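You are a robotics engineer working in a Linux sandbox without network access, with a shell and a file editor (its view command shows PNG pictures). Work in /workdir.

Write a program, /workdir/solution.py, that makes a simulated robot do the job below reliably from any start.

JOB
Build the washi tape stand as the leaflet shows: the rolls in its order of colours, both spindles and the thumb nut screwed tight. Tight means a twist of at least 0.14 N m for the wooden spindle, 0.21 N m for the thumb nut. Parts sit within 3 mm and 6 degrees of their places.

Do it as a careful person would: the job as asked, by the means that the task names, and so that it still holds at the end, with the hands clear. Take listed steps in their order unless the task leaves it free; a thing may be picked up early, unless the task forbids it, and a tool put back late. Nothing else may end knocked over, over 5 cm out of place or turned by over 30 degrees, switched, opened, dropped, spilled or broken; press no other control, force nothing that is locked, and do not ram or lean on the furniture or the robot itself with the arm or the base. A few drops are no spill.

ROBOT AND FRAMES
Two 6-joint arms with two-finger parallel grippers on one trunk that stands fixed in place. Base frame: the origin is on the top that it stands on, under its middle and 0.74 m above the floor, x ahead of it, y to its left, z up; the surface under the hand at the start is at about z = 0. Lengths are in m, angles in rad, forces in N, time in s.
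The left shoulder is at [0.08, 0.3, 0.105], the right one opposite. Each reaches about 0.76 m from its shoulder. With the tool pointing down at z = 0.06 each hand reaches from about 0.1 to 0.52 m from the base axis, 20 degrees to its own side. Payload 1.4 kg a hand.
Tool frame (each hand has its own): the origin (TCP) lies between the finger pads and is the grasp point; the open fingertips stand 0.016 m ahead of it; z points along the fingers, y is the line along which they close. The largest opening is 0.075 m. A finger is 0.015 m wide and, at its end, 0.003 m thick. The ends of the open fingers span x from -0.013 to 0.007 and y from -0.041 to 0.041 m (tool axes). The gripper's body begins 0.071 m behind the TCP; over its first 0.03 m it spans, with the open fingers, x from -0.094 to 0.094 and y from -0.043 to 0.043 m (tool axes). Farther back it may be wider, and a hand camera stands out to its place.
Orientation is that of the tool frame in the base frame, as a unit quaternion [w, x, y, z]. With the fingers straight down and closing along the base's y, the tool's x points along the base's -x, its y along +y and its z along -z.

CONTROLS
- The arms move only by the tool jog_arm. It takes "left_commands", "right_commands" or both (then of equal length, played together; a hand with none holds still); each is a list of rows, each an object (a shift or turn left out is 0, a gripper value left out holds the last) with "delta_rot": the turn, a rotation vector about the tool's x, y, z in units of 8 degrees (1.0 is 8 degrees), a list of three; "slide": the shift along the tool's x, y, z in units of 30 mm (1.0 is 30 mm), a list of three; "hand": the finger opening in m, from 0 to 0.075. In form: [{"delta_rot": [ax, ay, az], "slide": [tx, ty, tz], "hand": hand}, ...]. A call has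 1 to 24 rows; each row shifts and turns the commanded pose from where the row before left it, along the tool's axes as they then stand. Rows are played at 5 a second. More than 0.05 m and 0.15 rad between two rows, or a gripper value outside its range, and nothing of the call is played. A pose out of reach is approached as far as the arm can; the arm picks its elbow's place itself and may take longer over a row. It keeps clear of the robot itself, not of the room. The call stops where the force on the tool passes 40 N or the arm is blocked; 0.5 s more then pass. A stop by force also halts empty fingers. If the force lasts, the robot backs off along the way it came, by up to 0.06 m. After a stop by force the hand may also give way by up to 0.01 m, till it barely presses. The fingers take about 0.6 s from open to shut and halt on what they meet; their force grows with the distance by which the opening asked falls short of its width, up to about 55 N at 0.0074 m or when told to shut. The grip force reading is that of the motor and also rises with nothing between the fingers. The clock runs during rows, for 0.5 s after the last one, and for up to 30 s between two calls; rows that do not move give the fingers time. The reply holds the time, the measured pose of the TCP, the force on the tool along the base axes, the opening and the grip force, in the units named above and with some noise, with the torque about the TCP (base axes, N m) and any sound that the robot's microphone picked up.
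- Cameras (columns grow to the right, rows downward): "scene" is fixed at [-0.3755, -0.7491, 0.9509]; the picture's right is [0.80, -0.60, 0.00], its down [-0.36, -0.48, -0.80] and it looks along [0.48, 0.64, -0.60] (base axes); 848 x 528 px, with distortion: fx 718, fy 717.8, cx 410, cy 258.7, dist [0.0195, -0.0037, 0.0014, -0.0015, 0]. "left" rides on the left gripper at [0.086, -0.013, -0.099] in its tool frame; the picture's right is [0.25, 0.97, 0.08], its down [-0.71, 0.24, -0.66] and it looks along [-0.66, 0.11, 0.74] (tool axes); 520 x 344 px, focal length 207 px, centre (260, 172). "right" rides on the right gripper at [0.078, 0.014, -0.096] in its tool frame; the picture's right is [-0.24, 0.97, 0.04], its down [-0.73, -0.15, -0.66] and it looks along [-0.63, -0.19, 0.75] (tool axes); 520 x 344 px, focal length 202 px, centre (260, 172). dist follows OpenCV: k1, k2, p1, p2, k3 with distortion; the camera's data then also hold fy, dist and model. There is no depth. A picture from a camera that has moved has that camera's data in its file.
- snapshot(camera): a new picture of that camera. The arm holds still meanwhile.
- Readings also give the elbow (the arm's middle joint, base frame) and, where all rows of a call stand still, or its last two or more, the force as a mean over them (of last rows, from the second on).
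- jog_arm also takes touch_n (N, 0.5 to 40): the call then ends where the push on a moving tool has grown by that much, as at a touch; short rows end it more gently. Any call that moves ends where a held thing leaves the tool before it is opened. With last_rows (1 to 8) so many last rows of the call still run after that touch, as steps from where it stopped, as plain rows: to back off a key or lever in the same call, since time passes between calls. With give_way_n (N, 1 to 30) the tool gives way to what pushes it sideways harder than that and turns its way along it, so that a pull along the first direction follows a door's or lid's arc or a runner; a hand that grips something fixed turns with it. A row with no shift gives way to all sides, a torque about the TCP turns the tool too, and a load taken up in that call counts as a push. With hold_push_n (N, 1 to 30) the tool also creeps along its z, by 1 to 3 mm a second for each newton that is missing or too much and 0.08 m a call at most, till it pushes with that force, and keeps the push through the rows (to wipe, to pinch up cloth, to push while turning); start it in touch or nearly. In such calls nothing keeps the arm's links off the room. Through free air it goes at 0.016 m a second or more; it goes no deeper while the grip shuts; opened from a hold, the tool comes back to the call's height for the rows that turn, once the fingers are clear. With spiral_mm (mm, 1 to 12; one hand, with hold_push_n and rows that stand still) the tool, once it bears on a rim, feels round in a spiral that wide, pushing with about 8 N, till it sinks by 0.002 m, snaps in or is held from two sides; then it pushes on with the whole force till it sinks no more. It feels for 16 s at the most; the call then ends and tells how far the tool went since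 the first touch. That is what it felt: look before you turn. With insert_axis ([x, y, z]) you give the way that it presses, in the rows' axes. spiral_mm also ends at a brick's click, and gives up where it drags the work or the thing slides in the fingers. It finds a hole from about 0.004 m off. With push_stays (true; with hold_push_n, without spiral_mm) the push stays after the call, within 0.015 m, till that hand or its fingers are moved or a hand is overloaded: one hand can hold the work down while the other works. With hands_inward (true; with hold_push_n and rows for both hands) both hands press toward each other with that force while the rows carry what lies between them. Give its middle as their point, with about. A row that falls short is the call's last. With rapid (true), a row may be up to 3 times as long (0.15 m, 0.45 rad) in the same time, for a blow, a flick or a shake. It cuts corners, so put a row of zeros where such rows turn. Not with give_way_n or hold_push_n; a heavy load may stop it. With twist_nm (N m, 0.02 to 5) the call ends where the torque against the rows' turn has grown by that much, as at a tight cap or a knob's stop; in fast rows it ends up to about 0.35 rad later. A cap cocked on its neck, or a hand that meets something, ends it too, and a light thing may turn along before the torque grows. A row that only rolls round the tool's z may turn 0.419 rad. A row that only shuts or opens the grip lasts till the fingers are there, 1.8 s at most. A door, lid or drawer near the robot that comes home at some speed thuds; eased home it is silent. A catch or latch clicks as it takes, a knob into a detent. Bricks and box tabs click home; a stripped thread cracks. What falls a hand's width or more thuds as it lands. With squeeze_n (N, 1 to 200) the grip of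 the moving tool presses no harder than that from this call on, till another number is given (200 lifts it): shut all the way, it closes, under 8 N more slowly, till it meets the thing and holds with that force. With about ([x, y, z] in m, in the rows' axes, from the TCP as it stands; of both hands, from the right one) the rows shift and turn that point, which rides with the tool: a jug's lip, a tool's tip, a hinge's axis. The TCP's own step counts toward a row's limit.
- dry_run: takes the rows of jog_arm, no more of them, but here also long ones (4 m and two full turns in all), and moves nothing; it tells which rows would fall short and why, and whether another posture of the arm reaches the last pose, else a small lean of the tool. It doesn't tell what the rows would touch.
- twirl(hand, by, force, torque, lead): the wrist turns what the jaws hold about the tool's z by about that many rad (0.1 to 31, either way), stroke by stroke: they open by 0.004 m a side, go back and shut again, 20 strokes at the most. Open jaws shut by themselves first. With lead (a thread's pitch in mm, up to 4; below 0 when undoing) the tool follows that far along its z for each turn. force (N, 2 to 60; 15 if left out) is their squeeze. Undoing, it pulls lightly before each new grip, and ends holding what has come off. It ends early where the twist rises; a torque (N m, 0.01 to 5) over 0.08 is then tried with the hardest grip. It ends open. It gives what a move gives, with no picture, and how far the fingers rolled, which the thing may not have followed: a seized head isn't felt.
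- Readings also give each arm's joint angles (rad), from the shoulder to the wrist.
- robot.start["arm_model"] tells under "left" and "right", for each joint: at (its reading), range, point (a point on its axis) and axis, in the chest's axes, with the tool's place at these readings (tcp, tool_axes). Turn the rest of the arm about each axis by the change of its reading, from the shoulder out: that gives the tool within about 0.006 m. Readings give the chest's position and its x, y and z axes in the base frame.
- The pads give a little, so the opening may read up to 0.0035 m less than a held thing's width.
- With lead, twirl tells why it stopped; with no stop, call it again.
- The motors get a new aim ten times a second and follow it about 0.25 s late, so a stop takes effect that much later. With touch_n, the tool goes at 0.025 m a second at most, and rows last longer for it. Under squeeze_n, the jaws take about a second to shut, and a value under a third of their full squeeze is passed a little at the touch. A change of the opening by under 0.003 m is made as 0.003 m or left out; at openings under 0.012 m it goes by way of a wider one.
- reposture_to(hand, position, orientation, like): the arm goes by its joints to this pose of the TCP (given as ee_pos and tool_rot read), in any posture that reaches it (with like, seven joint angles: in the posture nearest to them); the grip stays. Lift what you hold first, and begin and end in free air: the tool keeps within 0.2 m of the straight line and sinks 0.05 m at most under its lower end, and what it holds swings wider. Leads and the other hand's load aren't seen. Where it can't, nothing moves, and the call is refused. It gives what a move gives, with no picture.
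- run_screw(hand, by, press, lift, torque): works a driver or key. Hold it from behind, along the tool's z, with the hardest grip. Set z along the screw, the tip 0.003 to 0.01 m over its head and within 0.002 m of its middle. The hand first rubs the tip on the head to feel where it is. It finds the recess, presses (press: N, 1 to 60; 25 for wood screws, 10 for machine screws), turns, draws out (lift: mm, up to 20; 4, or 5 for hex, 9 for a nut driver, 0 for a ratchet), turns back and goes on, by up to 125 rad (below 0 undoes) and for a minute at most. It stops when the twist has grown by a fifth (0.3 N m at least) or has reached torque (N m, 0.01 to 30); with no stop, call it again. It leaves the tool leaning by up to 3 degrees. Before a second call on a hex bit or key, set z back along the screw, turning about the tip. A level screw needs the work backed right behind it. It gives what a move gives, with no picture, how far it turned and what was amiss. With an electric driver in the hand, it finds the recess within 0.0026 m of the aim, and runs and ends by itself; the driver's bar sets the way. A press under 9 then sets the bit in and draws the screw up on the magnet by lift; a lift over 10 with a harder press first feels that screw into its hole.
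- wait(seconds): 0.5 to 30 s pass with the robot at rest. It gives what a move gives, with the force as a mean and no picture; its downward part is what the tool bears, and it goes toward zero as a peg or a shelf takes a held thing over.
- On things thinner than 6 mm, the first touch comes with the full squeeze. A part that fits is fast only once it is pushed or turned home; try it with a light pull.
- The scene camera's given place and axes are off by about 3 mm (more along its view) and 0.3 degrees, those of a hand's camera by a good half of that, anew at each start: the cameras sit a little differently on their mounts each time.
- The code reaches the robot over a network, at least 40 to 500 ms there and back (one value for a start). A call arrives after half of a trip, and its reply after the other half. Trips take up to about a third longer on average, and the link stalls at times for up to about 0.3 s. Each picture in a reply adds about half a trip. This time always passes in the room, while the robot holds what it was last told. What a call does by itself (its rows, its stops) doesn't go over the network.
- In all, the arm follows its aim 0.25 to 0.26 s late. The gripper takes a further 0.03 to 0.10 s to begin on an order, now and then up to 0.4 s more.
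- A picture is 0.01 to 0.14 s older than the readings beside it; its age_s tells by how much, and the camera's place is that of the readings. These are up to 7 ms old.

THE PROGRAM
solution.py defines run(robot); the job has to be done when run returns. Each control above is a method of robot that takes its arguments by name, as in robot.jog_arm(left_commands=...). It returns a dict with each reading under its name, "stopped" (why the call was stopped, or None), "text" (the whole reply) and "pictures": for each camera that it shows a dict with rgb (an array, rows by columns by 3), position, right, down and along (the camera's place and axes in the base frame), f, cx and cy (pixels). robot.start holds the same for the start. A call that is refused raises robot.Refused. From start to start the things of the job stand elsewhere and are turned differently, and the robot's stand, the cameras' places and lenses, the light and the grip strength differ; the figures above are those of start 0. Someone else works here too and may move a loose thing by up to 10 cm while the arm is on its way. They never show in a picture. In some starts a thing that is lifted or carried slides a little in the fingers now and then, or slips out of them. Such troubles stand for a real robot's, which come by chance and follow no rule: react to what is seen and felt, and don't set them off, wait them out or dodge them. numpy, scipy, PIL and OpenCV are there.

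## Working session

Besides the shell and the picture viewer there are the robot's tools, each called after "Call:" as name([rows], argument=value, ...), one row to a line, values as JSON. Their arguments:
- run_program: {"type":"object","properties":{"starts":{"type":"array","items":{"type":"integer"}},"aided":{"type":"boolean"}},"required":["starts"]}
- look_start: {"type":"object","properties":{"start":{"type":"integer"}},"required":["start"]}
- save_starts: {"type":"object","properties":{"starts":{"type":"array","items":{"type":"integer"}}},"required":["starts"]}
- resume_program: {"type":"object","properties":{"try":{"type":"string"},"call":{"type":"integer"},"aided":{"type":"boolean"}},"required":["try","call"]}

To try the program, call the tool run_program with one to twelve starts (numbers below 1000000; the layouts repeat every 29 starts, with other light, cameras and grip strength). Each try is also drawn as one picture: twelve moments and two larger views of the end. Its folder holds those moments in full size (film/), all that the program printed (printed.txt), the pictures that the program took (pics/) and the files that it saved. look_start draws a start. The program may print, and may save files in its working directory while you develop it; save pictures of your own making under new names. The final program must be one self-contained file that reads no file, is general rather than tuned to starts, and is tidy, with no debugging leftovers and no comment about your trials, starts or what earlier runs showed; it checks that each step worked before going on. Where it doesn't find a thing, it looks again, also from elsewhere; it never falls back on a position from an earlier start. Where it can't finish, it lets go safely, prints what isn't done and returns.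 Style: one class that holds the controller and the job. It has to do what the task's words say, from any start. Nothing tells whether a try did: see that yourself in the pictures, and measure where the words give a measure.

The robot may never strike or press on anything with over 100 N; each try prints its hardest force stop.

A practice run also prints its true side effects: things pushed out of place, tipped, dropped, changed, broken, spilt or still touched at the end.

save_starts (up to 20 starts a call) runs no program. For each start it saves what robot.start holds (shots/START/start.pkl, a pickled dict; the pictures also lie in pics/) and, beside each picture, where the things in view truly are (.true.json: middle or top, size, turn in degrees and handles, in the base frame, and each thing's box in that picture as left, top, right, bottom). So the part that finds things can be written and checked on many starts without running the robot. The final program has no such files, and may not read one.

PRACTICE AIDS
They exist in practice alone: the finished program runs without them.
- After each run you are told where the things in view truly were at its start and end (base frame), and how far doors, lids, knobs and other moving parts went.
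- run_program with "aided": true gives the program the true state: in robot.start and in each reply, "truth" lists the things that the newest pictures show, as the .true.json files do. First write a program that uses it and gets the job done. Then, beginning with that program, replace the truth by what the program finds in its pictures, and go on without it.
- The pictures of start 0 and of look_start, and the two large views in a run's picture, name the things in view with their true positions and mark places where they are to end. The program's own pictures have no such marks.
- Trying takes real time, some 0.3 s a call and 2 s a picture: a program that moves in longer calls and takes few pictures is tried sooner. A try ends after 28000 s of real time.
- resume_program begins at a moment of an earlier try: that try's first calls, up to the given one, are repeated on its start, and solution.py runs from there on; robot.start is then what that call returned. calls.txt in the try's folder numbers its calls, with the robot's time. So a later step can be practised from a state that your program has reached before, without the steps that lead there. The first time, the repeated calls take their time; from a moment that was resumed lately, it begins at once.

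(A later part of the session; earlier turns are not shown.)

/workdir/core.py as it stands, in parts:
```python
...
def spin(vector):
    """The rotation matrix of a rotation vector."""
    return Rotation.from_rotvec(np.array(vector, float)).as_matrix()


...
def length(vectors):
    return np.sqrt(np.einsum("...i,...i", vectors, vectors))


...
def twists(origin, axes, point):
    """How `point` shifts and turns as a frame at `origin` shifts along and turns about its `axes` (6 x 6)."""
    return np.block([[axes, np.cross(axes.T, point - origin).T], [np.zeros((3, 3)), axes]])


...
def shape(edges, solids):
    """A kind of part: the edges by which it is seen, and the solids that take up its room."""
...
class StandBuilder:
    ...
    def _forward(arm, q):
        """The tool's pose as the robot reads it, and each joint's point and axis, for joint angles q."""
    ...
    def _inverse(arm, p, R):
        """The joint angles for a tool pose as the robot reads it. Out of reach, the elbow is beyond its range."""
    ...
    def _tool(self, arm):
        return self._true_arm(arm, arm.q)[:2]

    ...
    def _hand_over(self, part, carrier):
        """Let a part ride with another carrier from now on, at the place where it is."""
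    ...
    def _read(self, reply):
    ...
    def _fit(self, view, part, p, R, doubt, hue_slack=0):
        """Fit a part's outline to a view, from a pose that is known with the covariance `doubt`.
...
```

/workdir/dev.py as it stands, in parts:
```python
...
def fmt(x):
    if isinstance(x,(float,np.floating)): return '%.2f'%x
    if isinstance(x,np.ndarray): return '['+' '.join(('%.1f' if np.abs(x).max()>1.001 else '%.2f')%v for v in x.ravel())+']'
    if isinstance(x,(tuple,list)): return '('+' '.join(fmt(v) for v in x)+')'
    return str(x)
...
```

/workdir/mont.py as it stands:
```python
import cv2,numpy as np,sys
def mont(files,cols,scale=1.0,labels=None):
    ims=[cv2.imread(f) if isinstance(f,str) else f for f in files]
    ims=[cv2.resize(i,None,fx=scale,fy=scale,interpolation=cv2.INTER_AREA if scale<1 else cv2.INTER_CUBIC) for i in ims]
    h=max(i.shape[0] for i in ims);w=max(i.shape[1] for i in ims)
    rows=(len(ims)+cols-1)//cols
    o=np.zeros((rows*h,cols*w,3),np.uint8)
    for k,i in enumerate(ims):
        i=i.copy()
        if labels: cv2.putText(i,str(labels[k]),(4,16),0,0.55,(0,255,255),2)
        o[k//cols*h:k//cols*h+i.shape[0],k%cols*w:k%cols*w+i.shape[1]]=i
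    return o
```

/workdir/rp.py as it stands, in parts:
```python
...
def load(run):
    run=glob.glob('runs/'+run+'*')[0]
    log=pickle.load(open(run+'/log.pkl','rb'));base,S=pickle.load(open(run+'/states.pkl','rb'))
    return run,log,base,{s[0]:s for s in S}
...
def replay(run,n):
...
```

```bash
cd /workdir && export OMP_NUM_THREADS=1 OPENBLAS_NUM_THREADS=1 && cat > t408.py <<'E'
from rp import *
run,log,base,S=load('038_start408')
n,b=pickle.load(open(run+'/ck_305.pkl','rb'))
a=b.left
np.set_printoptions(precision=1)
p,R=b._forward(a,a.aim)[:2]
for k in range(306,375):
    name,kw,r=log[k]
    if name=='jog_arm':
        q0=a.q;b._read(r)
        rows=kw.get('left_commands',[])
        for x in rows:
            p=p+R@np.array(x.get('slide',[0,0,0]))*.03;R=R@spin(np.array(x.get('delta_rot',[0,0,0]))*np.radians(8))
        extra=[x for x in r.get('text','').split('\n') if x and not x.startswith(('left','right','chest','time','stops so'))]
        print(k,len(rows),'aim-q',(b._inverse(a,p,R)-a.q)*1e3,'dq',(a.q-q0)*1e3,extra)
E
python3 t408.py | cut -c1-250
```

```text
306 12 aim-q [  1.9  12.8   9.   -5.3  -7.6 -10.5] dq [ 483.3 -114.3  251.7 -264.9  -24.6 -966.9] []
308 3 aim-q [  7.    7.6  19.1 -14.5 -12.2 -13.6] dq [   6.7   21.   107.2 -124.7   -1.4   -3.3] []
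310 1 aim-q [  6.2 -16.3  10.1  -8.8  -9.6 -10. ] dq [  2.1  -2.7  43.  -46.1  -8.5  -4.3] []
311 1 aim-q [ 3.5 11.   2.9 -6.9 -6.  -2.9] dq [-3.6  6.8 -2.1 -8.3  1.4  0.8] []
312 1 aim-q [-2.2 -2.5 -1.7  4.6 -6.8 -2.3] dq [2.1 0.  2.5 2.8 2.2 0.1] []
313 1 aim-q [ -0.4 -19.9   1.6  -2.3  -4.7  -2.3] dq [ 0.1  0.2 -0.8  0.5  0.   0.1] []
314 1 aim-q [  0.3 -21.3   3.1  -4.6  -3.8  -1.7] dq [-0.5  1.3 -2.3  2.8 -0.9 -0.4] []
315 1 aim-q [  0.5 -14.3  -2.6   3.1  -3.5  -3.3] dq [-0.3 -7.   5.7 -7.7 -0.3  1.6] []
316 3 aim-q [  1.9 -19.6 -11.5   8.7  -3.6  -2.9] dq [  -3.6  -22.  -106.9  126.4   -1.4   -0.6] []
317 7 aim-q [-13.1  26.1 -43.7  24.7  14.7  -0. ] dq [-294.3  129.5 -495.7  385.4   47.5  479. ] []
319 1 aim-q [-12.   18.9  -3.8  -5.6  32.3 -12.7] dq [ -4.1   9.   24.1 -12.7  -5.1  -3.3] []
321 1 aim-q [-11.4   1.3 -13.3 -17.8  26.2  -7.2] dq [-15.3  -0.4   5.4  -0.4 -21.7   2.6] []
322 1 aim-q [-11.    0.6  -8.9 -25.5  22.2  -6.6] dq [-11.4   0.5   0.7   1.  -17.7   1.9] []
323 1 aim-q [-10.8   0.5 -10.2 -29.6  22.   -6.5] dq [ -9.5   0.7   1.7  -0.2 -17.6   1.8] []
324 1 aim-q [-11.  -20.1  -3.6 -38.5  20.9  -4.6] dq [ -9.    1.4  -4.1   3.4 -16.8  -0.1] []
325 1 aim-q [-11.    5.3 -16.1 -34.4  18.8  -4.9] dq [ -9.   -4.6   6.7  -4.7 -14.8   0.3] []
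326 1 aim-q [-10.1  -2.8  -6.2 -44.7  21.5  -4.7] dq [ -8.8   3.5  -3.2   2.4 -17.7   0.1] []
327 1 aim-q [ -9.6   2.6 -12.3 -43.8  21.3  -3.8] dq [ -9.8  -1.7   2.4  -2.3 -17.7  -0.7] []
328 1 aim-q [ -5.8  12.2  -7.9 -23.7   7.8  -3.9] dq [ 2.7 28.8 -6.4  7.1 -3.7 -0.6] []
329 2 aim-q [  3.5 -14.4  -8.5 -25.1  24.8  -1.2] dq [  78.8  -66.8  121.9 -105.1  151.    75.1] []
330 13 aim-q [  3.2 101.5  70.1 -93.6  22.8   1.8] dq [   6.8  -82.1  207.2 -218.8    3.     5.5] []
331 9 aim-q [  0.3   3.6  11.9 -44.5  10.   -2.2] dq [  -2.8   93.1 -151.   132.5    4.4   -6.6] []
332 8 aim-q [ -1.2  -1.5   9.9 -38.2  12.3  -8.1] dq [-3.9  2.5 -5.7  3.7 -3.   0.3] []
333 8 aim-q [ -0.9  -8.5  18.4 -38.5  14.4  -6. ] dq [ -2.4   8.4 -12.7   3.3  -1.9  -0.3] []
337 1 aim-q [  3.2  15.3 -14.8   6.    9.3  -0.5] dq [  3.7  22.8 -67.1  45.   16.8   4.3] []
338 1 aim-q [ -4.2  11.7 -13.6   5.8  -5.3  -6. ] dq [-11.1  26.8 -69.9  45.9  -3.9 -10.7] []
339 1 aim-q [ -3.6   9.   -7.    4.5  -5.4 -11.6] dq [ -9.4  27.  -74.1  44.1  -1.7  -3.1] []
340 1 aim-q [ -2.3  17.  -21.4  13.9  -4.3  -4.4] dq [ -9.1  27.5 -75.2  44.6  -1.5  -1.1] []
341 1 aim-q [ -2.6  16.1 -19.9  15.2  -5.3  -4.1] dq [ -0.2  39.4 -97.2  56.1   1.   -0.3] []
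342 1 aim-q [ -2.4  17.9 -27.   28.4  -6.1  -3.9] dq [  -0.8   51.9 -118.3   -5.6    0.5   -1.3] []
343 2 aim-q [  7.  -22.7  11.3  -5.6 -12.  -14.7] dq [  19.9 -162.8  271.   -47.    -2.2  -73.9] []
345 2 aim-q [  6.8 -25.8  17.2   2.9  -0.3   2. ] dq [  21.7 -120.9  157.7 -119.6   32.3    9.4] []
347 1 aim-q [ 9.7 -4.2 -4.3 38.8 -2.1 -5.3] dq [ 3.7 -1.5  6.  -2.4  3.9 -0.6] []
348 1 aim-q [ 6.5 -6.6  3.7 39.1 -9.9 -6.9] dq [ 6.8  0.9 -1.9  2.7 11.8  0.9] []
349 1 aim-q [  5.2  -3.5  -2.2  50.3 -10.7  -4.2] dq [ 8.3 -2.3  4.2 -1.8 12.6 -1.7] []
350 1 aim-q [ 9.7 -6.1  3.  53.7 -2.9 -6.2] dq [ 2.9  0.3 -0.8  1.   4.9  0.3] []
351 1 aim-q [ 8.8 -8.6  6.  57.7 -3.8 -6.1] dq [ 4.7  2.7 -3.7  4.4  5.8  0.2] []
352 1 aim-q [ 9.8 -7.8  4.6 61.1 -2.5 -6.3] dq [ 2.7  1.8 -2.2  5.3  4.5  0.4] []
353 1 aim-q [ 9.  -1.5 -2.4 71.8 -5.2 -6.3] dq [ 4.  -4.5  5.  -3.5  7.2  0.5] []
354 1 aim-q [ 2.5 19.   1.7 35.3  1.3 -3.8] dq [ -2.4  10.2   5.1 -10.1   0.8  -2.2] []
355 24 aim-q [  9.2 -21.6   1.6 -16.5 -13.8   5.2] dq [-40.2  24.1 -14.9  61.1 -54.2 -28.8] []
356 5 aim-q [  2.7 -21.2   6.7 -29.4 -14.2  -3.7] dq [  0.5   5.8 -14.4  16.    0.9   3. ] []
357 1 aim-q [ -5.1 -17.9   3.7  -5.4 -15.7 -11.9] dq [-10.3 -69.9 131.7 -86.1  -6.9  -6.9] []
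358 1 aim-q [ -2.  -19.3 -15.6   9.3  -9.4 -14.2] dq [-11.  -19.1  -1.    0.6  -7.2  -3. ] []
359 1 aim-q [ -0.4  15.8 -24.8  19.9  -8.1   0.3] dq [  0.1   3.6 -27.7  55.7  -0.7   1.9] []
360 1 aim-q [ -1.2 -22.2   4.6   0.8  -6.6  -4.3] dq [  0.2 -29.3  20.9  -6.2  -1.6  -2.4] []
361 1 aim-q [ -1.  -17.4 -17.8  12.6  -7.6  -7.6] dq [  0.5 -11.7 -14.3  42.3   0.6   1.3] []
362 2 aim-q [  4.9   4.1  -6.2   5.6 -12.5 -11.4] dq [  31.7  117.3 -171.5   50.6  -37.5 -224.5] []
364 1 aim-q [  8.7 -15.   19.3 -30.9 -11.3   0.6] dq [   3.8  -67.5  113.7 -104.7    1.8    7.5] []
366 1 aim-q [  9.5  25.8  -2.9 -30.7  -2.6  -4.1] dq [ 1.2 -1.2  6.8 -6.7  2.6 -1.7] []
367 1 aim-q [ 11.3  23.1   6.4 -44.    0.6  -6.2] dq [ 0.2  2.2 -2.4  2.1 -0.7  0.3] []
368 1 aim-q [  6.5  26.    6.2 -46.8  -8.9  -7.8] dq [ 4.9  0.5 -2.1 -1.4  8.8  1.9] []
369 1 aim-q [  9.2  28.3   5.5 -51.5  -2.1  -4.6] dq [ 1.5  1.4 -1.3  0.5  1.9 -1.3] []
370 1 aim-q [ 10.5  31.2   4.1 -56.2  -0.2  -6. ] dq [ 0.2  0.2  0.1 -0.3  0.   0.2] []
371 1 aim-q [  7.3  33.8   3.2 -61.6  -5.   -5.1] dq [ 3.6 -0.3  0.9 -0.7  4.8 -0.7] []
372 1 aim-q [  3.6  35.5   4.5 -66.6  -0.8  -6.5] dq [-2.9  0.3 -0.7 -1.6  0.5  0.7] []
373 1 aim-q [  3.9  44.1   9.1 -32.    1.   -5.4] dq [-3.2  5.4 -6.6  7.5 -1.  -0.4] []
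374 24 aim-q [  6.4 -21.8   5.6 -10.2   4.1   0.4] dq [-10.  -27.1  86.3 -90.6 -24.1  -6.7] []
```

```bash
cd /workdir && export OMP_NUM_THREADS=1 OPENBLAS_NUM_THREADS=1 && cat > lim.py <<'E'
from rp import *
np.set_printoptions(precision=3)
for run in sorted(glob.glob('runs/03[678]*')):
    log=pickle.load(open(run+'/log.pkl','rb'))
    m=log[0][2]['arm_model']['left']['range']
    Q=np.array([r[a+'_joint angles'] for n,k,r in log if n=='jog_arm' for a in('left','right') if a+'_commands' in k])
    print(run[5:],Q.min(0),Q.max(0),(Q[:,4]>1.40).sum(),(Q[:,4]>1.43).sum())
print(np.array(m).T)
E
python3 lim.py; for d in runs/03[678]*; do grep -h 'lined up 6' $d/out.txt | sed "s|^|${d:5} |" ; done | grep -v start408 | cut -c1-100 | head -70
```

```text
036_start207 [-1.107 -0.616  0.     1.065 -0.054  0.803 -2.   ] [1.44  0.759 0.    2.695 1.491 2.51  1.932] 16 13
036_start225 [-1.117 -0.504  0.     0.78  -0.042  0.775 -1.913] [1.393 0.901 0.    2.635 1.473 2.433 1.866] 30 22
036_start230 [-1.103 -0.485  0.     0.962  0.028  0.796 -2.016] [1.422 0.789 0.    2.592 1.48  1.885 1.997] 21 15
036_start231 [-1.998 -0.449  0.     0.937 -0.098  0.693 -1.955] [1.351 0.709 0.    2.566 1.51  1.894 1.962] 37 27
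036_start232 [-1.115 -0.475  0.     0.768  0.175  0.733 -2.002] [1.368 0.864 0.    2.618 1.525 1.995 1.981] 96 54
036_start304 [-1.112 -0.614  0.     0.88  -0.246  0.881 -1.998] [1.396 0.89  0.    2.517 1.487 2.618 1.941] 28 22
036_start306 [-1.108 -0.604  0.     0.953 -0.363  0.932 -2.018] [1.424 0.679 0.    2.639 1.522 2.03  1.82 ] 29 25
036_start315 [-1.108 -0.375  0.     0.852 -0.138  0.77  -1.878] [1.382 0.881 0.    2.409 1.515 1.909 1.868] 27 21
037_start240 [-1.361 -0.592  0.     0.935 -0.024  0.801 -2.035] [1.419 0.833 0.    2.634 1.503 2.281 1.845] 26 17
037_start241 [-1.105 -0.543  0.     0.84  -0.447  0.789 -2.014] [1.487 0.866 0.    2.585 1.473 1.927 1.944] 26 20
037_start243 [-1.288 -0.621  0.     0.646 -0.037  0.761 -2.004] [1.374 0.867 0.    2.545 1.532 2.072 2.005] 73 50
037_start245 [-1.119 -0.494  0.     0.833  0.044  0.693 -1.991] [1.405 0.855 0.    2.651 1.487 2.498 2.025] 43 25
037_start247 [-1.108 -0.614  0.     0.785  0.058  0.763 -1.918] [1.382 0.798 0.    2.649 1.508 2.093 2.007] 47 36
037_start249 [-1.108 -0.569  0.     0.97   0.154  0.581 -1.988] [1.264 0.801 0.    2.546 1.525 1.977 2.014] 43 31
037_start250 [-1.105 -0.728  0.     0.614 -0.028  0.777 -1.887] [1.306 0.84  0.    2.759 1.485 2.573 1.962] 63 21
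037_start306 [-1.121 -0.534  0.     0.871 -0.332  0.738 -2.018] [1.459 0.89  0.    2.62  1.522 2.347 1.988] 196 162
038_start407 [-1.115 -0.464  0.     0.974  0.042  0.545 -2.012] [1.466 0.752 0.    2.635 1.471 2.231 1.97 ] 16 11
038_start408 [-1.114 -0.649  0.     0.668  0.136  0.808 -1.944] [1.503 0.918 0.    2.428 1.501 2.353 1.95 ] 48 29
038_start409 [-1.114 -0.552  0.     0.752  0.565  0.531 -2.03 ] [1.339 0.89  0.    2.524 1.478 2.059 1.951] 31 19
038_start411 [-1.11  -0.534  0.     0.81  -0.04   0.857 -1.937] [1.541 0.862 0.    2.665 1.492 2.36  2.023] 21 14
038_start412 [-1.114 -0.618  0.     0.876  0.073  0.675 -1.981] [2.243 0.812 0.    2.553 1.468 1.883 2.021] 29 18
038_start413 [-1.107 -0.431  0.     0.819 -0.147  0.674 -1.97 ] [1.443 0.997 0.    2.822 1.485 1.881 2.   ] 15 10
038_start418 [-1.459 -0.784  0.     0.841  0.182  0.564 -2.042] [1.401 0.878 0.    2.26  1.489 1.904 2.023] 40 15
038_start421 [-1.124 -0.426  0.     0.958  0.321  0.476 -2.023] [1.288 0.826 0.    2.527 1.487 1.988 1.913] 31 19
[[-2.583 -1.536  0.     0.035 -1.536  0.035 -2.059]
 [ 3.019  2.059  0.     3.054  1.536  3.107  2.059]]
036_start207 #210 374s lined up 6 ([1.7 3.3 30.5] [-0.61 0.76])
036_start207 #424 687s lined up 6 ([-0.8 0.4 94.1] [-0.02 -0.42])
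036_start207 #524 793s lined up 6 ([0.5 -0.2 104.9] [0.36 -0.25])
036_start225 #86 178s lined up 6 ([-0.3 0.2 28.3] [-0.23 -0.78])
036_start225 #102 203s lined up 6 ([-1.1 1.5 30.5] [-0.01 0.12])
036_start225 #118 230s lined up 6 ([-0.9 2.1 31.5] [-0.42 -0.30])
036_start225 #365 559s lined up 6 ([-0.6 0.4 31.1] [-0.06 -0.16])
036_start225 #725 1054s lined up 6 ([0.9 -0.3 104.0] [-0.02 0.66])
036_start225 #824 1206s lined up 6 ([0.1 0.3 104.4] [0.18 0.45])
036_start230 #328 612s lined up 6 ([0.5 -0.1 104.3] [0.84 0.27])
036_start232 #69 130s lined up 6 ([0.3 0.3 29.0] [-0.10 0.32])
036_start304 #117 217s lined up 6 ([0.7 -2.2 30.4] [-0.42 0.49])
036_start304 #239 406s lined up 6 ([0.3 0.1 30.6] [-0.23 0.16])
036_start304 #337 573s lined up 6 ([-0.6 -0.0 104.2] [-0.28 0.09])
036_start304 #440 707s lined up 6 ([-0.5 0.2 92.1] [1.0 0.2])
036_start306 #65 126s lined up 6 ([-0.3 -0.6 30.4] [0.40 -0.21])
036_start306 #209 341s lined up 6 ([0.7 2.2 29.8] [0.06 0.22])
036_start315 #67 145s lined up 6 ([1.3 -0.2 30.3] [-0.16 0.18])
036_start315 #518 919s lined up 6 ([-0.0 -0.1 103.7] [0.84 0.19])
036_start315 #546 956s lined up 6 ([-1.6 0.6 104.0] [0.90 -0.02])
037_start240 #110 207s lined up 6 ([-0.1 1.2 29.2] [0.28 0.18])
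037_start240 #247 432s lined up 6 ([0.4 0.4 29.4] [-0.21 0.32])
037_start241 #84 168s lined up 6 ([0.5 1.6 29.8] [-0.75 -0.14])
037_start243 #281 544s lined up 6 ([-0.1 -0.1 30.8] [-0.79 -0.06])
037_start243 #654 1247s lined up 6 ([-0.1 0.4 92.8] [0.58 -0.10])
037_start245 #87 198s lined up 6 ([-0.3 0.1 29.6] [-0.20 -0.06])
037_start245 #217 461s lined up 6 ([-0.2 0.6 29.3] [0.46 0.42])
037_start245 #596 1101s lined up 6 ([0.3 -0.9 103.4] [1.2 -0.7])
037_start250 #211 382s lined up 6 ([-0.3 0.5 29.8] [-0.53 -0.11])
037_start250 #558 874s lined up 6 ([1.1 -0.3 104.5] [-0.85 0.26])
037_start250 #679 1071s lined up 6 ([0.8 0.3 103.1] [-0.29 0.18])
037_start306 #209 347s lined up 6 ([0.8 0.9 30.6] [0.35 0.14])
037_start306 #435 729s lined up 6 ([0.2 -0.1 93.2] [0.03 0.94])
038_start407 #85 167s lined up 6 ([-0.6 0.2 30.3] [-1.1 -1.0])
038_start407 #245 469s lined up 6 ([-0.9 -0.3 29.4] [0.36 0.10])
038_start407 #583 941s lined up 6 ([0.7 1.1 103.9] [0.22 0.22])
038_start409 #192 416s lined up 6 ([0.8 1.1 29.5] [-0.79 -0.17])
038_start409 #538 1032s lined up 6 ([-0.6 0.4 103.6] [-0.40 -0.42])
038_start411 #80 173s lined up 6 ([0.5 1.2 30.0] [-0.10 0.55])
038_start411 #498 814s lined up 6 ([0.6 1.0 93.0] [-0.6 -1.3])
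038_start411 #528 853s lined up 6 ([0.1 -0.3 104.5] [-0.21 -0.46])
038_start412 #325 573s lined up 6 ([0.0 -0.3 104.3] [0.21 -0.76])
038_start412 #353 604s lined up 6 ([-0.7 -0.2 93.5] [0.68 -0.38])
038_start413 #312 626s lined up 6 ([0.7 0.5 104.3] [0.15 0.32])
038_start413 #414 738s lined up 6 ([0.3 0.8 95.4] [-0.37 0.62])
038_start418 #93 182s lined up 6 ([-1.0 0.1 30.2] [-0.60 0.08])
038_start418 #216 405s lined up 6 ([-0.1 0.3 29.6] [-1.8 -0.2])
038_start418 #328 616s lined up 6 ([-0.1 -0.3 103.5] [0.26 -0.05])
038_start418 #566 884s lined up 6 ([0.1 0.2 104.5] [-0.85 -0.08])
038_start421 #485 734s lined up 6 ([0.5 0.9 95.0] [-1.1 -0.1])
```

```bash
cd /workdir && export OMP_NUM_THREADS=1 OPENBLAS_NUM_THREADS=1 && python3 rp.py "$(for n in 318 320 344 346 365 382 414 432; do echo -n "038_start408:$n:tube "; done)"; cat > t408.py <<'E'
from rp import *
run,log,base,S=load('038_start408')
for k in sorted(S):
    if 305<k<605:
        T=[(np.round(np.array(t['centre'])*1e3).tolist(),t['tilt'],t['foot_top_z']) for t in log[k][2].get('truth',[]) if 'tube' in t['name']]
        p,R=S[k][4]['brass tube'];print(k,fmt((p+R[:,2]*.03225)*1e3-[0,0,9]),'%.2f'%S[k][6].get('brass tube',-1),T)
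E
python3 t408.py; cat src/c_see.py
```

```text
307 [263.7 -14.9 23.6] 0.99 [([264.0, -13.0, 23.0], 0, [-0.009, 0.056])]
309 [263.3 -14.9 23.6] 0.96 [([264.0, -13.0, 23.0], 0, [-0.009, 0.056])]
318 [350.0 31.2 135.4] 0.65 [([348.0, 33.0, 112.0], 1, [0.08, 0.145])]
320 [349.4 33.8 127.3] 0.60 [([346.0, 36.0, 102.0], 2, [0.069, 0.135])]
334 [357.9 26.3 92.1] 0.51 [([356.0, 27.0, 68.0], 1, [0.035, 0.1])]
335 [357.9 26.4 92.1] 0.53 [([356.0, 27.0, 68.0], 1, [0.035, 0.1])]
336 [357.9 26.4 92.2] 0.53 [([356.0, 27.0, 68.0], 1, [0.035, 0.1])]
344 [369.2 31.2 120.0] 0.70 [([364.0, 35.0, 111.0], 1, [0.079, 0.144])]
346 [365.1 30.5 127.9] 0.64 [([361.0, 34.0, 118.0], 6, [0.085, 0.151])]
363 [348.3 44.9 135.0] 0.85 [([347.0, 48.0, 128.0], 4, [0.095, 0.161])]
365 [348.8 42.2 132.0] 0.89 [([349.0, 45.0, 124.0], 7, [0.091, 0.158])]
382 [359.4 33.1 50.7] 0.91 [([356.0, 38.0, 41.0], 1, [0.009, 0.074])]
414 [357.8 34.0 129.0] 0.68 [([355.0, 38.0, 121.0], 1, [0.088, 0.153])]
416 [357.2 34.7 123.6] 0.68 [([355.0, 38.0, 116.0], 3, [0.083, 0.149])]
432 [359.0 33.4 51.9] 0.92 [([356.0, 38.0, 41.0], 1, [0.009, 0.074])]
452 [356.4 34.2 134.9] 0.76 [([354.0, 38.0, 125.0], 1, [0.092, 0.157])]
454 [356.9 33.5 127.2] 0.70 [([355.0, 37.0, 117.0], 1, [0.084, 0.149])]
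468 [358.6 34.2 53.1] 0.80 [([356.0, 38.0, 41.0], 0, [0.009, 0.074])]
484 [351.7 36.7 136.0] 0.61 [([350.0, 40.0, 125.0], 1, [0.093, 0.158])]
486 [356.5 35.2 129.5] 0.65 [([355.0, 38.0, 120.0], 2, [0.087, 0.152])]
502 [358.3 35.1 53.5] 0.82 [([356.0, 38.0, 41.0], 0, [0.009, 0.074])]
517 [357.0 35.6 131.6] 0.65 [([355.0, 38.0, 122.0], 1, [0.09, 0.154])]
519 [356.5 35.5 128.8] 0.61 [([355.0, 38.0, 119.0], 2, [0.087, 0.152])]
534 [357.8 35.1 51.7] 0.84 [([356.0, 38.0, 41.0], 1, [0.009, 0.074])]
548 [353.3 37.2 131.8] 0.66 [([352.0, 40.0, 126.0], 1, [0.094, 0.159])]
550 [353.2 35.6 124.8] 0.79 [([354.0, 38.0, 121.0], 3, [0.088, 0.154])]
564 [358.1 35.1 48.5] 0.84 [([356.0, 38.0, 41.0], 1, [0.009, 0.074])]
580 [354.4 35.2 131.2] 0.87 [([354.0, 38.0, 130.0], 0, [0.098, 0.163])]
582 [360.8 33.9 128.1] 0.89 [([360.0, 36.0, 128.0], 3, [0.096, 0.161])]
599 [356.1 36.0 40.6] 0.88 [([356.0, 38.0, 41.0], 1, [0.009, 0.074])]
602 [355.2 36.6 40.8] 0.87 [([356.0, 39.0, 41.0], 0, [0.009, 0.074])]
    # ---------------------------------------------------------------- seeing

    def _make_view(self, camera, picture):
        """A picture with its camera, in colours that make the table a neutral grey of brightness 1."""
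        arm = self.arms.get(camera)
        p, R = self._forward(arm, arm.q)[:2] if arm else self._frame(None)
        axes = Rotation.from_matrix(np.c_[picture["right"], picture["down"], picture["along"]]).as_matrix()
        view = Record(arm=arm, mount_p=(picture["position"] - p) @ R, mount_R=R.T @ axes, dist=picture.get("dist"),
                      focal=np.array([picture["f"], picture.get("fy", picture["f"])]),
                      centre=np.array([picture["cx"], picture["cy"]]) - 0.5, figures={}, scores={},
                      posture=arm and (arm.q, arm.play), gap=arm and arm.gap, limbs=self._limbs(),
                      image=cv2.GaussianBlur(np.float32(picture["rgb"]) ** GAMMA, (0, 0), 0.6) ** (1 / GAMMA))
        self._place_camera(view)
        pixels = np.mgrid[0:view.image.shape[1]:6, 0:view.image.shape[0]:6].reshape(2, -1).T
        spots = cast(view, pixels, 0)
        on_table = (np.abs(spots[:, :2] - [0.22, 0.05]) < [0.22, 0.33]).all(1)
        on_table[on_table] = ~self._behind_robot(view, spots[on_table])
        colours = view.image[pixels[:, 1], pixels[:, 0]]
        if camera in self.table_colour:
            balanced = colours / self.table_colour[camera]
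            on_table &= np.abs(chroma(balanced)) < 0.25 * balanced.mean(1)
        if on_table.sum() > 400 or camera not in self.table_colour:
            colours = colours[on_table] if on_table.sum() > 50 else colours
            self.table_colour[camera] = np.median(colours[colours.sum(1) >= np.percentile(colours.sum(1), 40)], 0)
        view.image /= self.table_colour[camera]
        view.tints = chroma(view.image)
        view.glare = cv2.GaussianBlur(np.float32(picture["rgb"].max(2) > 244), (0, 0), 0.8)
        return view

    def _limbs(self):
        """Points along the trunk and the arms."""
        lines = [(0.05 * UP, np.array([-0.2, 0, 0.6]))]
        for arm in self.arms.values():
            p, _, points = self._forward(arm, arm.q)[:3]
            lines += zip(points, [*points[1:], p])
        return np.concatenate([np.linspace(a, b, int(length(b - a) / 0.03) + 1) for a, b in lines])

    def _describe_camera(self, arm):
        """A hand's camera in its tool frame, with a mask of where in its picture the open fingers leave it clear."""
        camera = self._make_view(arm.name, self.robot.start["pictures"][arm.name])
        camera.p, camera.R, camera.gap = camera.mount_p, camera.mount_R, FULL_OPENING
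        pixels = np.mgrid[0:camera.image.shape[1]:4, 0:camera.image.shape[0]:4].T
        rays = np.dstack([(pixels - camera.centre) / camera.focal, np.ones(pixels.shape[:2])]) @ camera.R.T
        covered = self._behind_robot(camera, camera.p + rays.reshape(-1, 3)).reshape(rays.shape[:2])
        clear = cv2.erode(np.float32(in_frame(camera, pixels) & ~covered), np.ones((9, 9)))
        clear = cv2.resize(clear, None, fx=4, fy=4)
        return Record(p=camera.p, R=camera.R, dist=None, focal=camera.focal, centre=camera.centre, clear=clear)

    def _snapshot(self, camera):
        return self._make_view(camera, self.robot.snapshot(camera=camera)["pictures"][camera])

    @staticmethod
    def _figure(view, colour):
        """The picture in three channels: its brightness, how much it has of a colour, and where glare hides that."""
        if colour not in view.figures:
            brightness = view.image ** GAMMA @ np.float32([0.23, 0.48, 0.09])
            tint = (view.tints * np.exp(-1j * np.radians(HUES.get(colour, 0)))).real
            view.figures = {colour: np.float32(np.dstack([brightness, tint, view.glare]))}
        return view.figures[colour]

    @staticmethod
    def _behind_robot(view, points):
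        if view.arm is None:
            return (length(np.cross(view.limbs - view.p, unit(points - view.p)[:, None])) < 0.05).any(1)
        rays = (points - view.p) @ view.R @ view.mount_R.T
        steps = np.arange(0.06, 0.2, 0.003)
        way = view.mount_p + unit(rays)[:, None] * steps[:, None]
        return (inside_gripper(way, view.gap, 0.002) & (steps < length(rays)[:, None])).any(1)

    def _hidden(self, view, points, bodies):
        """Which points are hidden by the robot or by some parts, each given as (shape, p, R, margin)."""
        hidden = ~in_frame(view, project(view, points)) | ((points - view.p) @ view.R[:, 2] < 0.03)
        hidden[~hidden] = self._behind_robot(view, points[~hidden])
        rays, distances = unit(view.p - points), length(view.p - points)
        steps = np.r_[0.0015:0.02:0.0015, 0.02:min(distances.max(), 0.26):0.004]
        for body, p, R, margin in bodies:
            middle = p + R @ body.middle - points
            ahead = np.maximum(np.sum(middle * rays, 1), 0)
            near = ~hidden & (length(middle) ** 2 - ahead ** 2 < (body.size + 0.002) ** 2)
            if near.any():
                way = points[near, None] + rays[near, None] * np.minimum(steps, distances[near, None])[..., None]
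                gaps = distance_to(body.solids, (way - p) @ R)
                hidden[near] = (gaps < np.minimum(0.1 * steps - 0.0006, margin)).any(1)
        return hidden

    def _bodies(self, without=None):
        """The known parts, but for one with its riders, and for the loose ones that have been missed."""
        parts = [part for part in self._known_parts() if part.misses < 2 or part.carrier or part is self.base]
        return [(part.shape, *self._frame(part), 0.001) for part in parts
                if without is None or (part is not without and part.carrier is not without)]

    def _outline(self, view, part, p, R):
        """The edge samples that a view would show of a part at a pose, or None if they are too few to go by."""
        edges = part.shape.edges
        facing = np.einsum("nij,nj->ni", edges[:, 2:4], (view.p - p) @ R - edges[:, 0]) > 0
        silhouette = facing[:, 0] != facing[:, 1]
        shown = silhouette | (facing[:, 0] & edges[:, 4].any(1))
        edges, silhouette = edges[shown] @ R.T, silhouette[shown]
        points = edges[:, 0] + p
        pixels = project(view, points)
        stretch = project(view, points + edges[:, 1]) - pixels
        outward = np.where(silhouette[:, None], edges[:, 2] + edges[:, 3], edges[:, 4])
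        silhouette |= length(edges[:, 4]) > 1.5
        normals = unit(stretch[:, ::-1] * [1, -1])
        normals *= np.sign(np.sum(normals * (project(view, points + 1e-4 * outward) - pixels), 1))[:, None]
        weights = np.minimum(length(stretch) / 2.5, 1) * np.where(silhouette, 1, 0.6)
        riders = [(other.shape, p + R @ other.p, R @ other.R, 0.001)
                  for other in self.parts if other.carrier is part and other.p is not None]
        free = ~self._hidden(view, points, self._bodies(part) + riders + [(part.shape, p, R, -0.0004)])
        extent, share = weights[free].sum(), weights[free].sum() / (weights.sum() + 1e-9)
        if share < 0.25 or extent < 9:
            return None
        return Record(points=(points[free] - p) @ R, pixels=pixels[free], normals=normals[free], weights=weights[free],
                      silhouette=silhouette[free], extent=extent, share=share)

    @staticmethod
    def _contrast(part, outline, step):
        """How much a step in the figure, from inside to outside, looks like the edge expected at each sample."""
        light, tint = step[..., 0], np.maximum(step[..., 1], 0.3 * step[..., 2] - 0.003)
        return np.where(outline.silhouette, np.minimum(np.hypot(light, tint), 5 * tint) if part.colour else -light,
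                        np.abs(light) if part.colour == "brass" else light)

    def _best_shift(self, figure, part, outline, covariance):
        """The shift in the picture, within its covariance, that puts most of an outline on edges."""
        reach = int(min(3 * np.sqrt(np.linalg.eigvalsh(covariance)[1]), 50))
        if reach < 2:
            return np.zeros(2)
        shifts = np.mgrid[-reach:reach + 1, -reach:reach + 1].reshape(2, -1).T
        oddness = np.sum(shifts @ np.linalg.inv(covariance + np.eye(2)) * shifts, 1)
        shifts, oddness = shifts[oddness < 10], oddness[oddness < 10]
        pixels = outline.pixels + shifts[:, None]
        step = sample(figure, pixels - outline.normals) - sample(figure, pixels + outline.normals)
        merit = np.tanh(np.maximum(self._contrast(part, outline, step), 0) / 0.2) @ outline.weights / outline.extent
        return shifts[np.argmax(merit - 0.01 * oddness)]

    def _find_edges(self, figure, part, outline, reach):
        """For each sample of an outline, how far along its normal the clearest edge lies, and its contrast."""
        offsets = np.arange(-reach - 1.25, reach + 1.3, 0.5)
        profile = sample(figure, outline.pixels + outline.normals * offsets[:, None, None])
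        drops, offsets = self._contrast(part, outline, profile[:-3] - profile[3:]).T, offsets[:-3] + 0.75
        peaks = (drops[:, 1:-1] >= drops[:, :-2]) & (drops[:, 1:-1] > drops[:, 2:])
        merit = peaks * np.minimum(drops[:, 1:-1], 0.25) * np.exp(-0.7 * (offsets[1:-1] / reach) ** 2)
        best, rows = merit.argmax(1) + 1, np.arange(len(drops))
        before, top, after = drops[rows, best - 1], drops[rows, best], drops[rows, best + 1]
        between = np.clip(0.25 * (after - before) / np.maximum(2 * top - before - after, 1e-6), -0.25, 0.25)
        return offsets[best] + between, np.where(merit.max(1) > 0, top, 0)

    def _fit(self, view, part, p, R, doubt, hue_slack=0):
        """Fit a part's outline to a view, from a pose that is known with the covariance `doubt`.

        Gives None if too little of the part is in sight. Else it gives the fitted pose, the share of the outline that
        lies on edges of the part's colour (score), and the measurement in information form.
        """
        outline = self._outline(view, part, p, R)
        if outline is None:
            return None
        figure = self._figure(view, part.colour)
        centre = pixel_motion(view, p + outline.points.mean(0, keepdims=True) @ R.T, p)[0]
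        spread = centre @ doubt @ centre.T
        shift = self._best_shift(figure, part, outline, spread)
        change = doubt @ centre.T @ np.linalg.solve(spread + 0.1 * np.eye(2), shift)
        if length(shift) > 1.5:
            outline = self._outline(view, part, p + change[:3], spin(change[3:]) @ R)
            if outline is None:
                return None
        for reach in (3.0, 2.0, 1.5):
            points = p + change[:3] + outline.points @ (spin(change[3:]) @ R).T
            outline.pixels = project(view, points)
            offsets, drops = self._find_edges(figure, part, outline, reach)
            found = drops > max(0.04, 0.2 * np.median(drops))
            slopes = np.einsum("ni,nij->nj", outline.normals, pixel_motion(view, points, p + change[:3]))
            targets = offsets + slopes @ change
            # More unknowns take up what many edges may have in common: a small shift, a swelling, a change of size.
            size = np.sum((outline.pixels - outline.pixels.mean(0)) * outline.normals, 1)
            slopes = np.c_[slopes, 0.15 * outline.normals, 0.25 * outline.silhouette, 0.25 * ~outline.silhouette,
                           (0.03 if part.colour else 0.005) * size]
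            misfit = offsets
            for _ in range(3):
                weights = outline.weights * found / (1 + (misfit / (0.3 * reach)) ** 2) / 0.35 ** 2
                full, pulls = slopes.T * weights @ slopes, slopes.T @ (weights * targets)
                common = np.linalg.inv(full[6:, 6:] + np.eye(5))
                information = full[:6, :6] - full[:6, 6:] @ common @ full[6:, :6]
                pull = pulls[:6] - full[:6, 6:] @ common @ pulls[6:]
                change = doubt @ np.linalg.solve(np.eye(6) + information @ doubt, pull)
                shared = common @ (pulls[6:] - full[6:, :6] @ change)
                misfit = targets - slopes @ np.r_[change, np.clip(shared, -2.5, 2.5)]
        good = found & (np.abs(misfit) < 0.8)
        # Brass has no edge where it mirrors the black fingers or the base.
        dim = ~good & (sample(figure, outline.pixels[None])[0, :, 0] < 0.1)
        excused = 0.6 * outline.weights @ dim if part.colour == "brass" and part.carrier else 0
        score = outline.weights @ good / (outline.extent - excused)
        inside = (outline.pixels - 1.5 * outline.normals)[good & outline.silhouette]
        if not len(inside) or not self._has_colour(view, part, inside, hue_slack):
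            score = 0.0
        return Record(p=p + change[:3], R=spin(change[3:]) @ R, score=score, share=outline.share,
                      extent=outline.extent, information=information, pull=pull,
                      dbg=(outline, good), #D
                      )

    @staticmethod
    def _has_colour(view, part, pixels, slack):
        colours = sample(view.image, pixels[None])[sample(view.glare, pixels[None]) < 0.2]
        if len(colours) < 0.1 * len(pixels):
            return part.colour in ("brass", "wood")
        saturations = np.abs(chroma(colours)) / (colours.max(1) + 0.05)
        if part.colour is None:
            return np.median(saturations) < 0.2
        # Where strong light washes a colour out, its hue is false.
        tint = chroma(colours) @ np.minimum(saturations / 0.3, 1) ** 6
        rivals = [hue_error(tint, colour) for layer in ROLL_LAYERS for colour in layer if part.kind == "roll"]
        tolerance = min(rivals + [14 if part.colour == "wood" else 25]) + slack
        return hue_error(tint, part.colour) <= tolerance and np.percentile(saturations, 70) > 0.11

    def _track(self, view, part, search=True):
        """Look for a part where it should be, and learn from it. The view keeps how well it matched."""
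        p, R = self._frame(part)
        motion = self._relative_motion(view, part, p)
        fit = self._fit(view, part, p, R, motion @ self.covariance @ motion.T, hue_slack=9)
        if fit is None:
            return
        view.scores[part.name] = fit.score
        if search and fit.score < MATCH and fit.share > 0.5 and self._catch_up(view, part):
            self._track(view, part, search=False)
        elif fit.score >= MATCH:
            part.misses = 0
            self._learn(motion, fit.information, fit.pull)
            self._place_camera(view)
        elif fit.score < MISMATCH and fit.share > 0.8 and unit(view.p - p)[2] > 0.35:
            part.misses += 1

    def _catch_up(self, view, part):
        """Tell whether a view shows that a part on the table has been pushed or turned a little, and follow it."""
        if part.carrier:
            return False
        doubt = self._resting_doubt(part.kind, part.R, 0.006, 0.06)
        turns = np.linspace(-0.3, 0.3, 7) if doubt[5, 5] > doubt[4, 4] else [0.0]
        fits = [self._fit(view, part, part.p, about("z", turn) @ part.R, doubt) for turn in turns]
        fits = [fit for fit in fits if fit and fit.score > 0.8 and fit.share > 0.5 and fit.extent > 35]
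        if fits:
            fit = max(fits, key=lambda each: each.score)
            self.say('caught up', part.name, (fit.p - part.p) * 1e3, rotation_vector(fit.R @ part.R.T)[2] * 57.3, view.scores[part.name], fit.score) #D
            part.p, part.R = fit.p, fit.R
            self.covariance[part.slot, part.slot] += doubt
        return bool(fits)

    @staticmethod
    def _in_sight(view, p):
        return in_frame(view, project(view, p), -40) and length(p - view.p) / view.focal[0] < 0.003

    def _study(self, view, last=()):
        """Track the known parts in a view: the nearest ones first, and those whose place is in question last."""
        in_sight = []
        for part in self._known_parts():
            p = self._frame(part)[0]
            if self._in_sight(view, p) and (length(view.p - p) < 0.3 or unit(view.p - p)[2] > 0.2):
                in_sight.append((any(part is other for other in last), length(p - view.p), len(in_sight), part))
        for *_, part in sorted(in_sight):
            self._track(view, part)
        return view
```

View /workdir/tmp/m1.jpg

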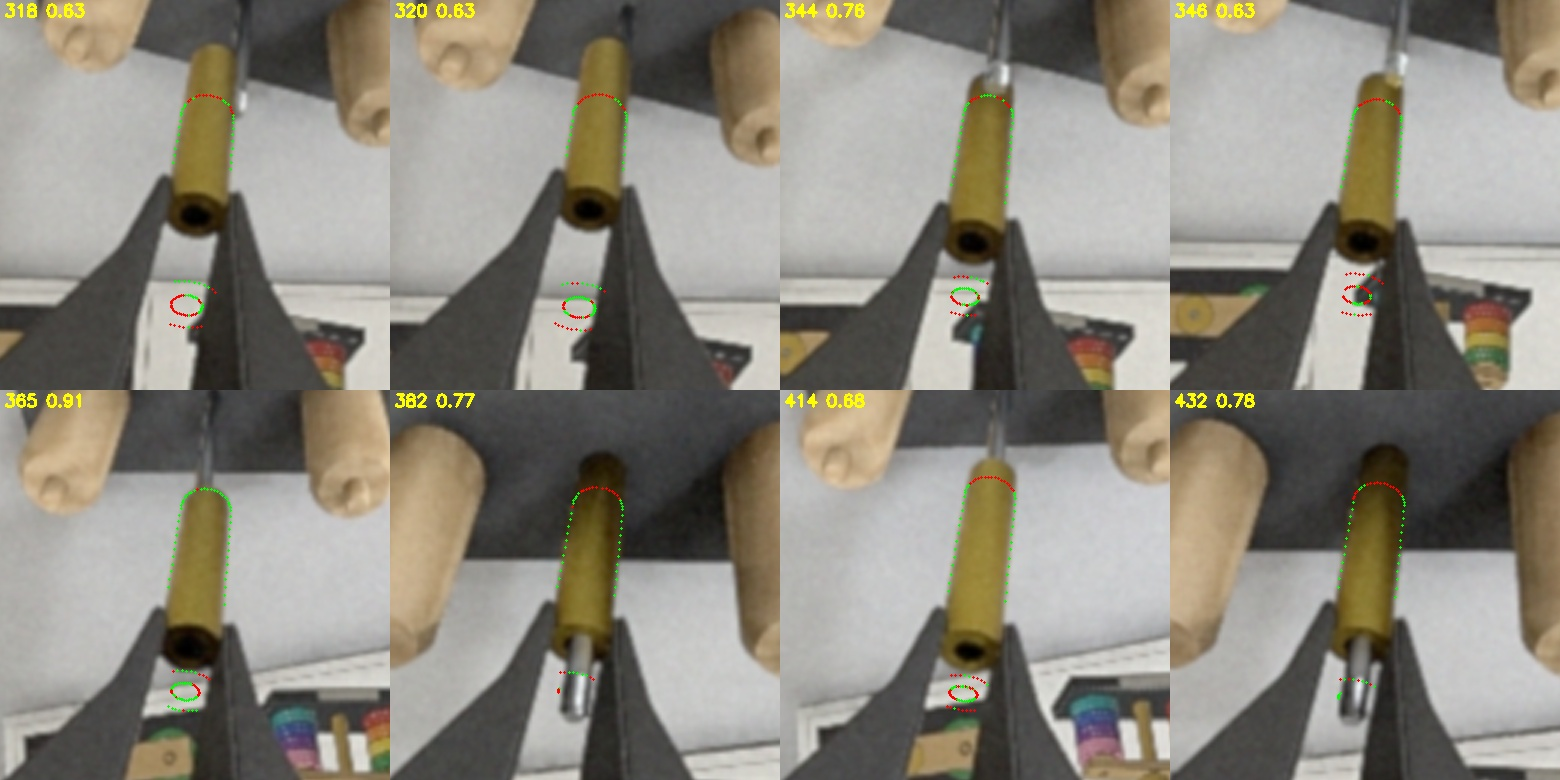

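```bash
cd /workdir && export OMP_NUM_THREADS=1 OPENBLAS_NUM_THREADS=1 && cat > sl.py <<'E'
from rp import *
import re
out=[]
slides=np.arange(-.03,.031,.004);slides=np.arange(-7,8)*.004
for run in sorted(glob.glob('runs/03[678]*'))[int(sys.argv[1])::2]:
    name=run[5:];part=None
    for line in open(run+'/out.txt'):
        m=re.match(r'#(\d+) \d+s plan (\w+ \w+)',line)
        if m: part=m[2]
        m=re.match(r'#(\d+) \d+s  look .* held ',line)
        if m and ('tube' in part or 'spindle' in part):
            n=int(m[1]);b,v,sc=replay(name,n);P=[p for p in b.parts if p.name==part][0]
            log=load(name)[1]
            T=[t for t in log[n][2].get('truth',[]) if P.kind in t['name']]
            B=[t for t in log[0][2]['truth'] if 'base' in t['name']][0]
            mid=P.p+P.R[:,2]*P.shape.height/2
            t=min(T,key=lambda t:length(t['centre']-mid)) if T else None
            err=mid[2]-(t['centre'][2]-B['foot_top_z'][0]) if t else np.nan
            p,R=P.p,P.R;tp,tR=b._tool(v.arm);tR=v.R@v.mount_R.T;tp=v.p-tR@v.mount_p
            b._hand_over(P,v.arm)
            res=[];t0=time.time()
            for s in slides:
                pp=p-s*UP
                W=twists(tp+tR@PINCH,tR,pp)*[.001,.0004,.001,.004,.05,.004];W=np.c_[W,np.r_[.002*UP,0,0,0]]
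                f=b._fit(v,P,pp,R,W@W.T,9)
                if f:
                    o,g=f.dbg;res.append(dict(s=(mid-f.p-f.R[:,2]*P.shape.height/2)[2],score=f.score,share=f.share,extent=f.extent,n=o.normals,w=o.weights,sil=o.silhouette,good=g,s0=s))
            out.append((name,n,P.kind,R[2,2],err,res,time.time()-t0))
pickle.dump(out,open(f'tmp/sl{sys.argv[1]}.pkl','wb'))
E
(python3 sl.py 0 & python3 sl.py 1; wait); cat > sl2.py <<'E'
from rp import *
import scipy.linalg as la
D=pickle.load(open('tmp/sl0.pkl','rb'))+pickle.load(open('tmp/sl1.pkl','rb'))
print(len(D),np.mean([d[-1] for d in D]))
def bal(r,sil=True):
    w=r['w']*(r['sil'] if sil else 1);n=r['n']
    return la.eigh(n.T*w*r['good']@n,n.T*w@n+.5*np.eye(2))[0][0]*(r['score']>0)
for nm,f in dict(score=lambda r:r['score'],bal=bal,both=lambda r:(bal(r)+r['score'])/2,balall=lambda r:bal(r,False)).items():
  for kind in('tube','spindle'):
    M=[];A=[]
    for name,n,k,up,err,res,_ in D:
        if k!=kind or np.isnan(err) or up<.7: continue
        a=max([f(r) for r in res if abs(r['s']-err)<.004],default=0);c=max([f(r) for r in res if abs(r['s']-err)>.005],default=0)
        M.append((round(a-c,2),name[-3:],n));A.append(a)
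    M.sort();print(nm,kind,len(M),np.percentile(A,[0,5,25,50]),np.percentile([m[0] for m in M],[5,25,50]),[tuple(map(str,m)) for m in M[:5]])
E
python3 sl2.py
```

```text
277 0.12911281947194453
score tube 99 [0.   0.   0.78 0.87] [-0.12  0.    0.1 ] [('-0.25', '418', '337'), ('-0.24', '249', '351'), ('-0.2', '418', '336'), ('-0.18', '230', '334'), ('-0.12', '230', '333')]
score spindle 154 [0.65 0.74 0.82 0.86] [0.   0.13 0.2 ] [('-0.09', '407', '61'), ('-0.04', '411', '53'), ('-0.04', '421', '72'), ('-0.03', '241', '59'), ('-0.01', '243', '255')]
bal tube 99 [0.   0.   0.39 0.8 ] [-0.28  0.    0.1 ] [('-0.66', '408', '344'), ('-0.47', '408', '346'), ('-0.46', '249', '351'), ('-0.41', '408', '365'), ('-0.35', '408', '363')]
bal spindle 154 [0.54 0.61 0.75 0.8 ] [-0.01  0.16  0.28] [('-0.21', '407', '61'), ('-0.06', '230', '206'), ('-0.05', '421', '72'), ('-0.04', '241', '59'), ('-0.04', '411', '53')]
both tube 99 [0.   0.   0.6  0.82] [-0.15  0.    0.1 ] [('-0.39', '408', '344'), ('-0.35', '249', '351'), ('-0.29', '408', '346'), ('-0.26', '408', '365'), ('-0.22', '408', '363')]
both spindle 154 [0.61 0.68 0.79 0.83] [-0.01  0.16  0.24] [('-0.15', '407', '61'), ('-0.04', '411', '53'), ('-0.04', '421', '72'), ('-0.03', '230', '206'), ('-0.03', '241', '59')]
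balall tube 99 [0.   0.   0.44 0.72] [-0.29  0.    0.25] [('-0.47', '408', '382'), ('-0.4', '249', '351'), ('-0.37', '408', '344'), ('-0.3', '408', '414'), ('-0.29', '408', '346')]
balall spindle 154 [0.54 0.61 0.75 0.8 ] [-0.01  0.16  0.28] [('-0.21', '407', '61'), ('-0.06', '230', '206'), ('-0.05', '421', '72'), ('-0.04', '241', '59'), ('-0.04', '411', '53')]
```

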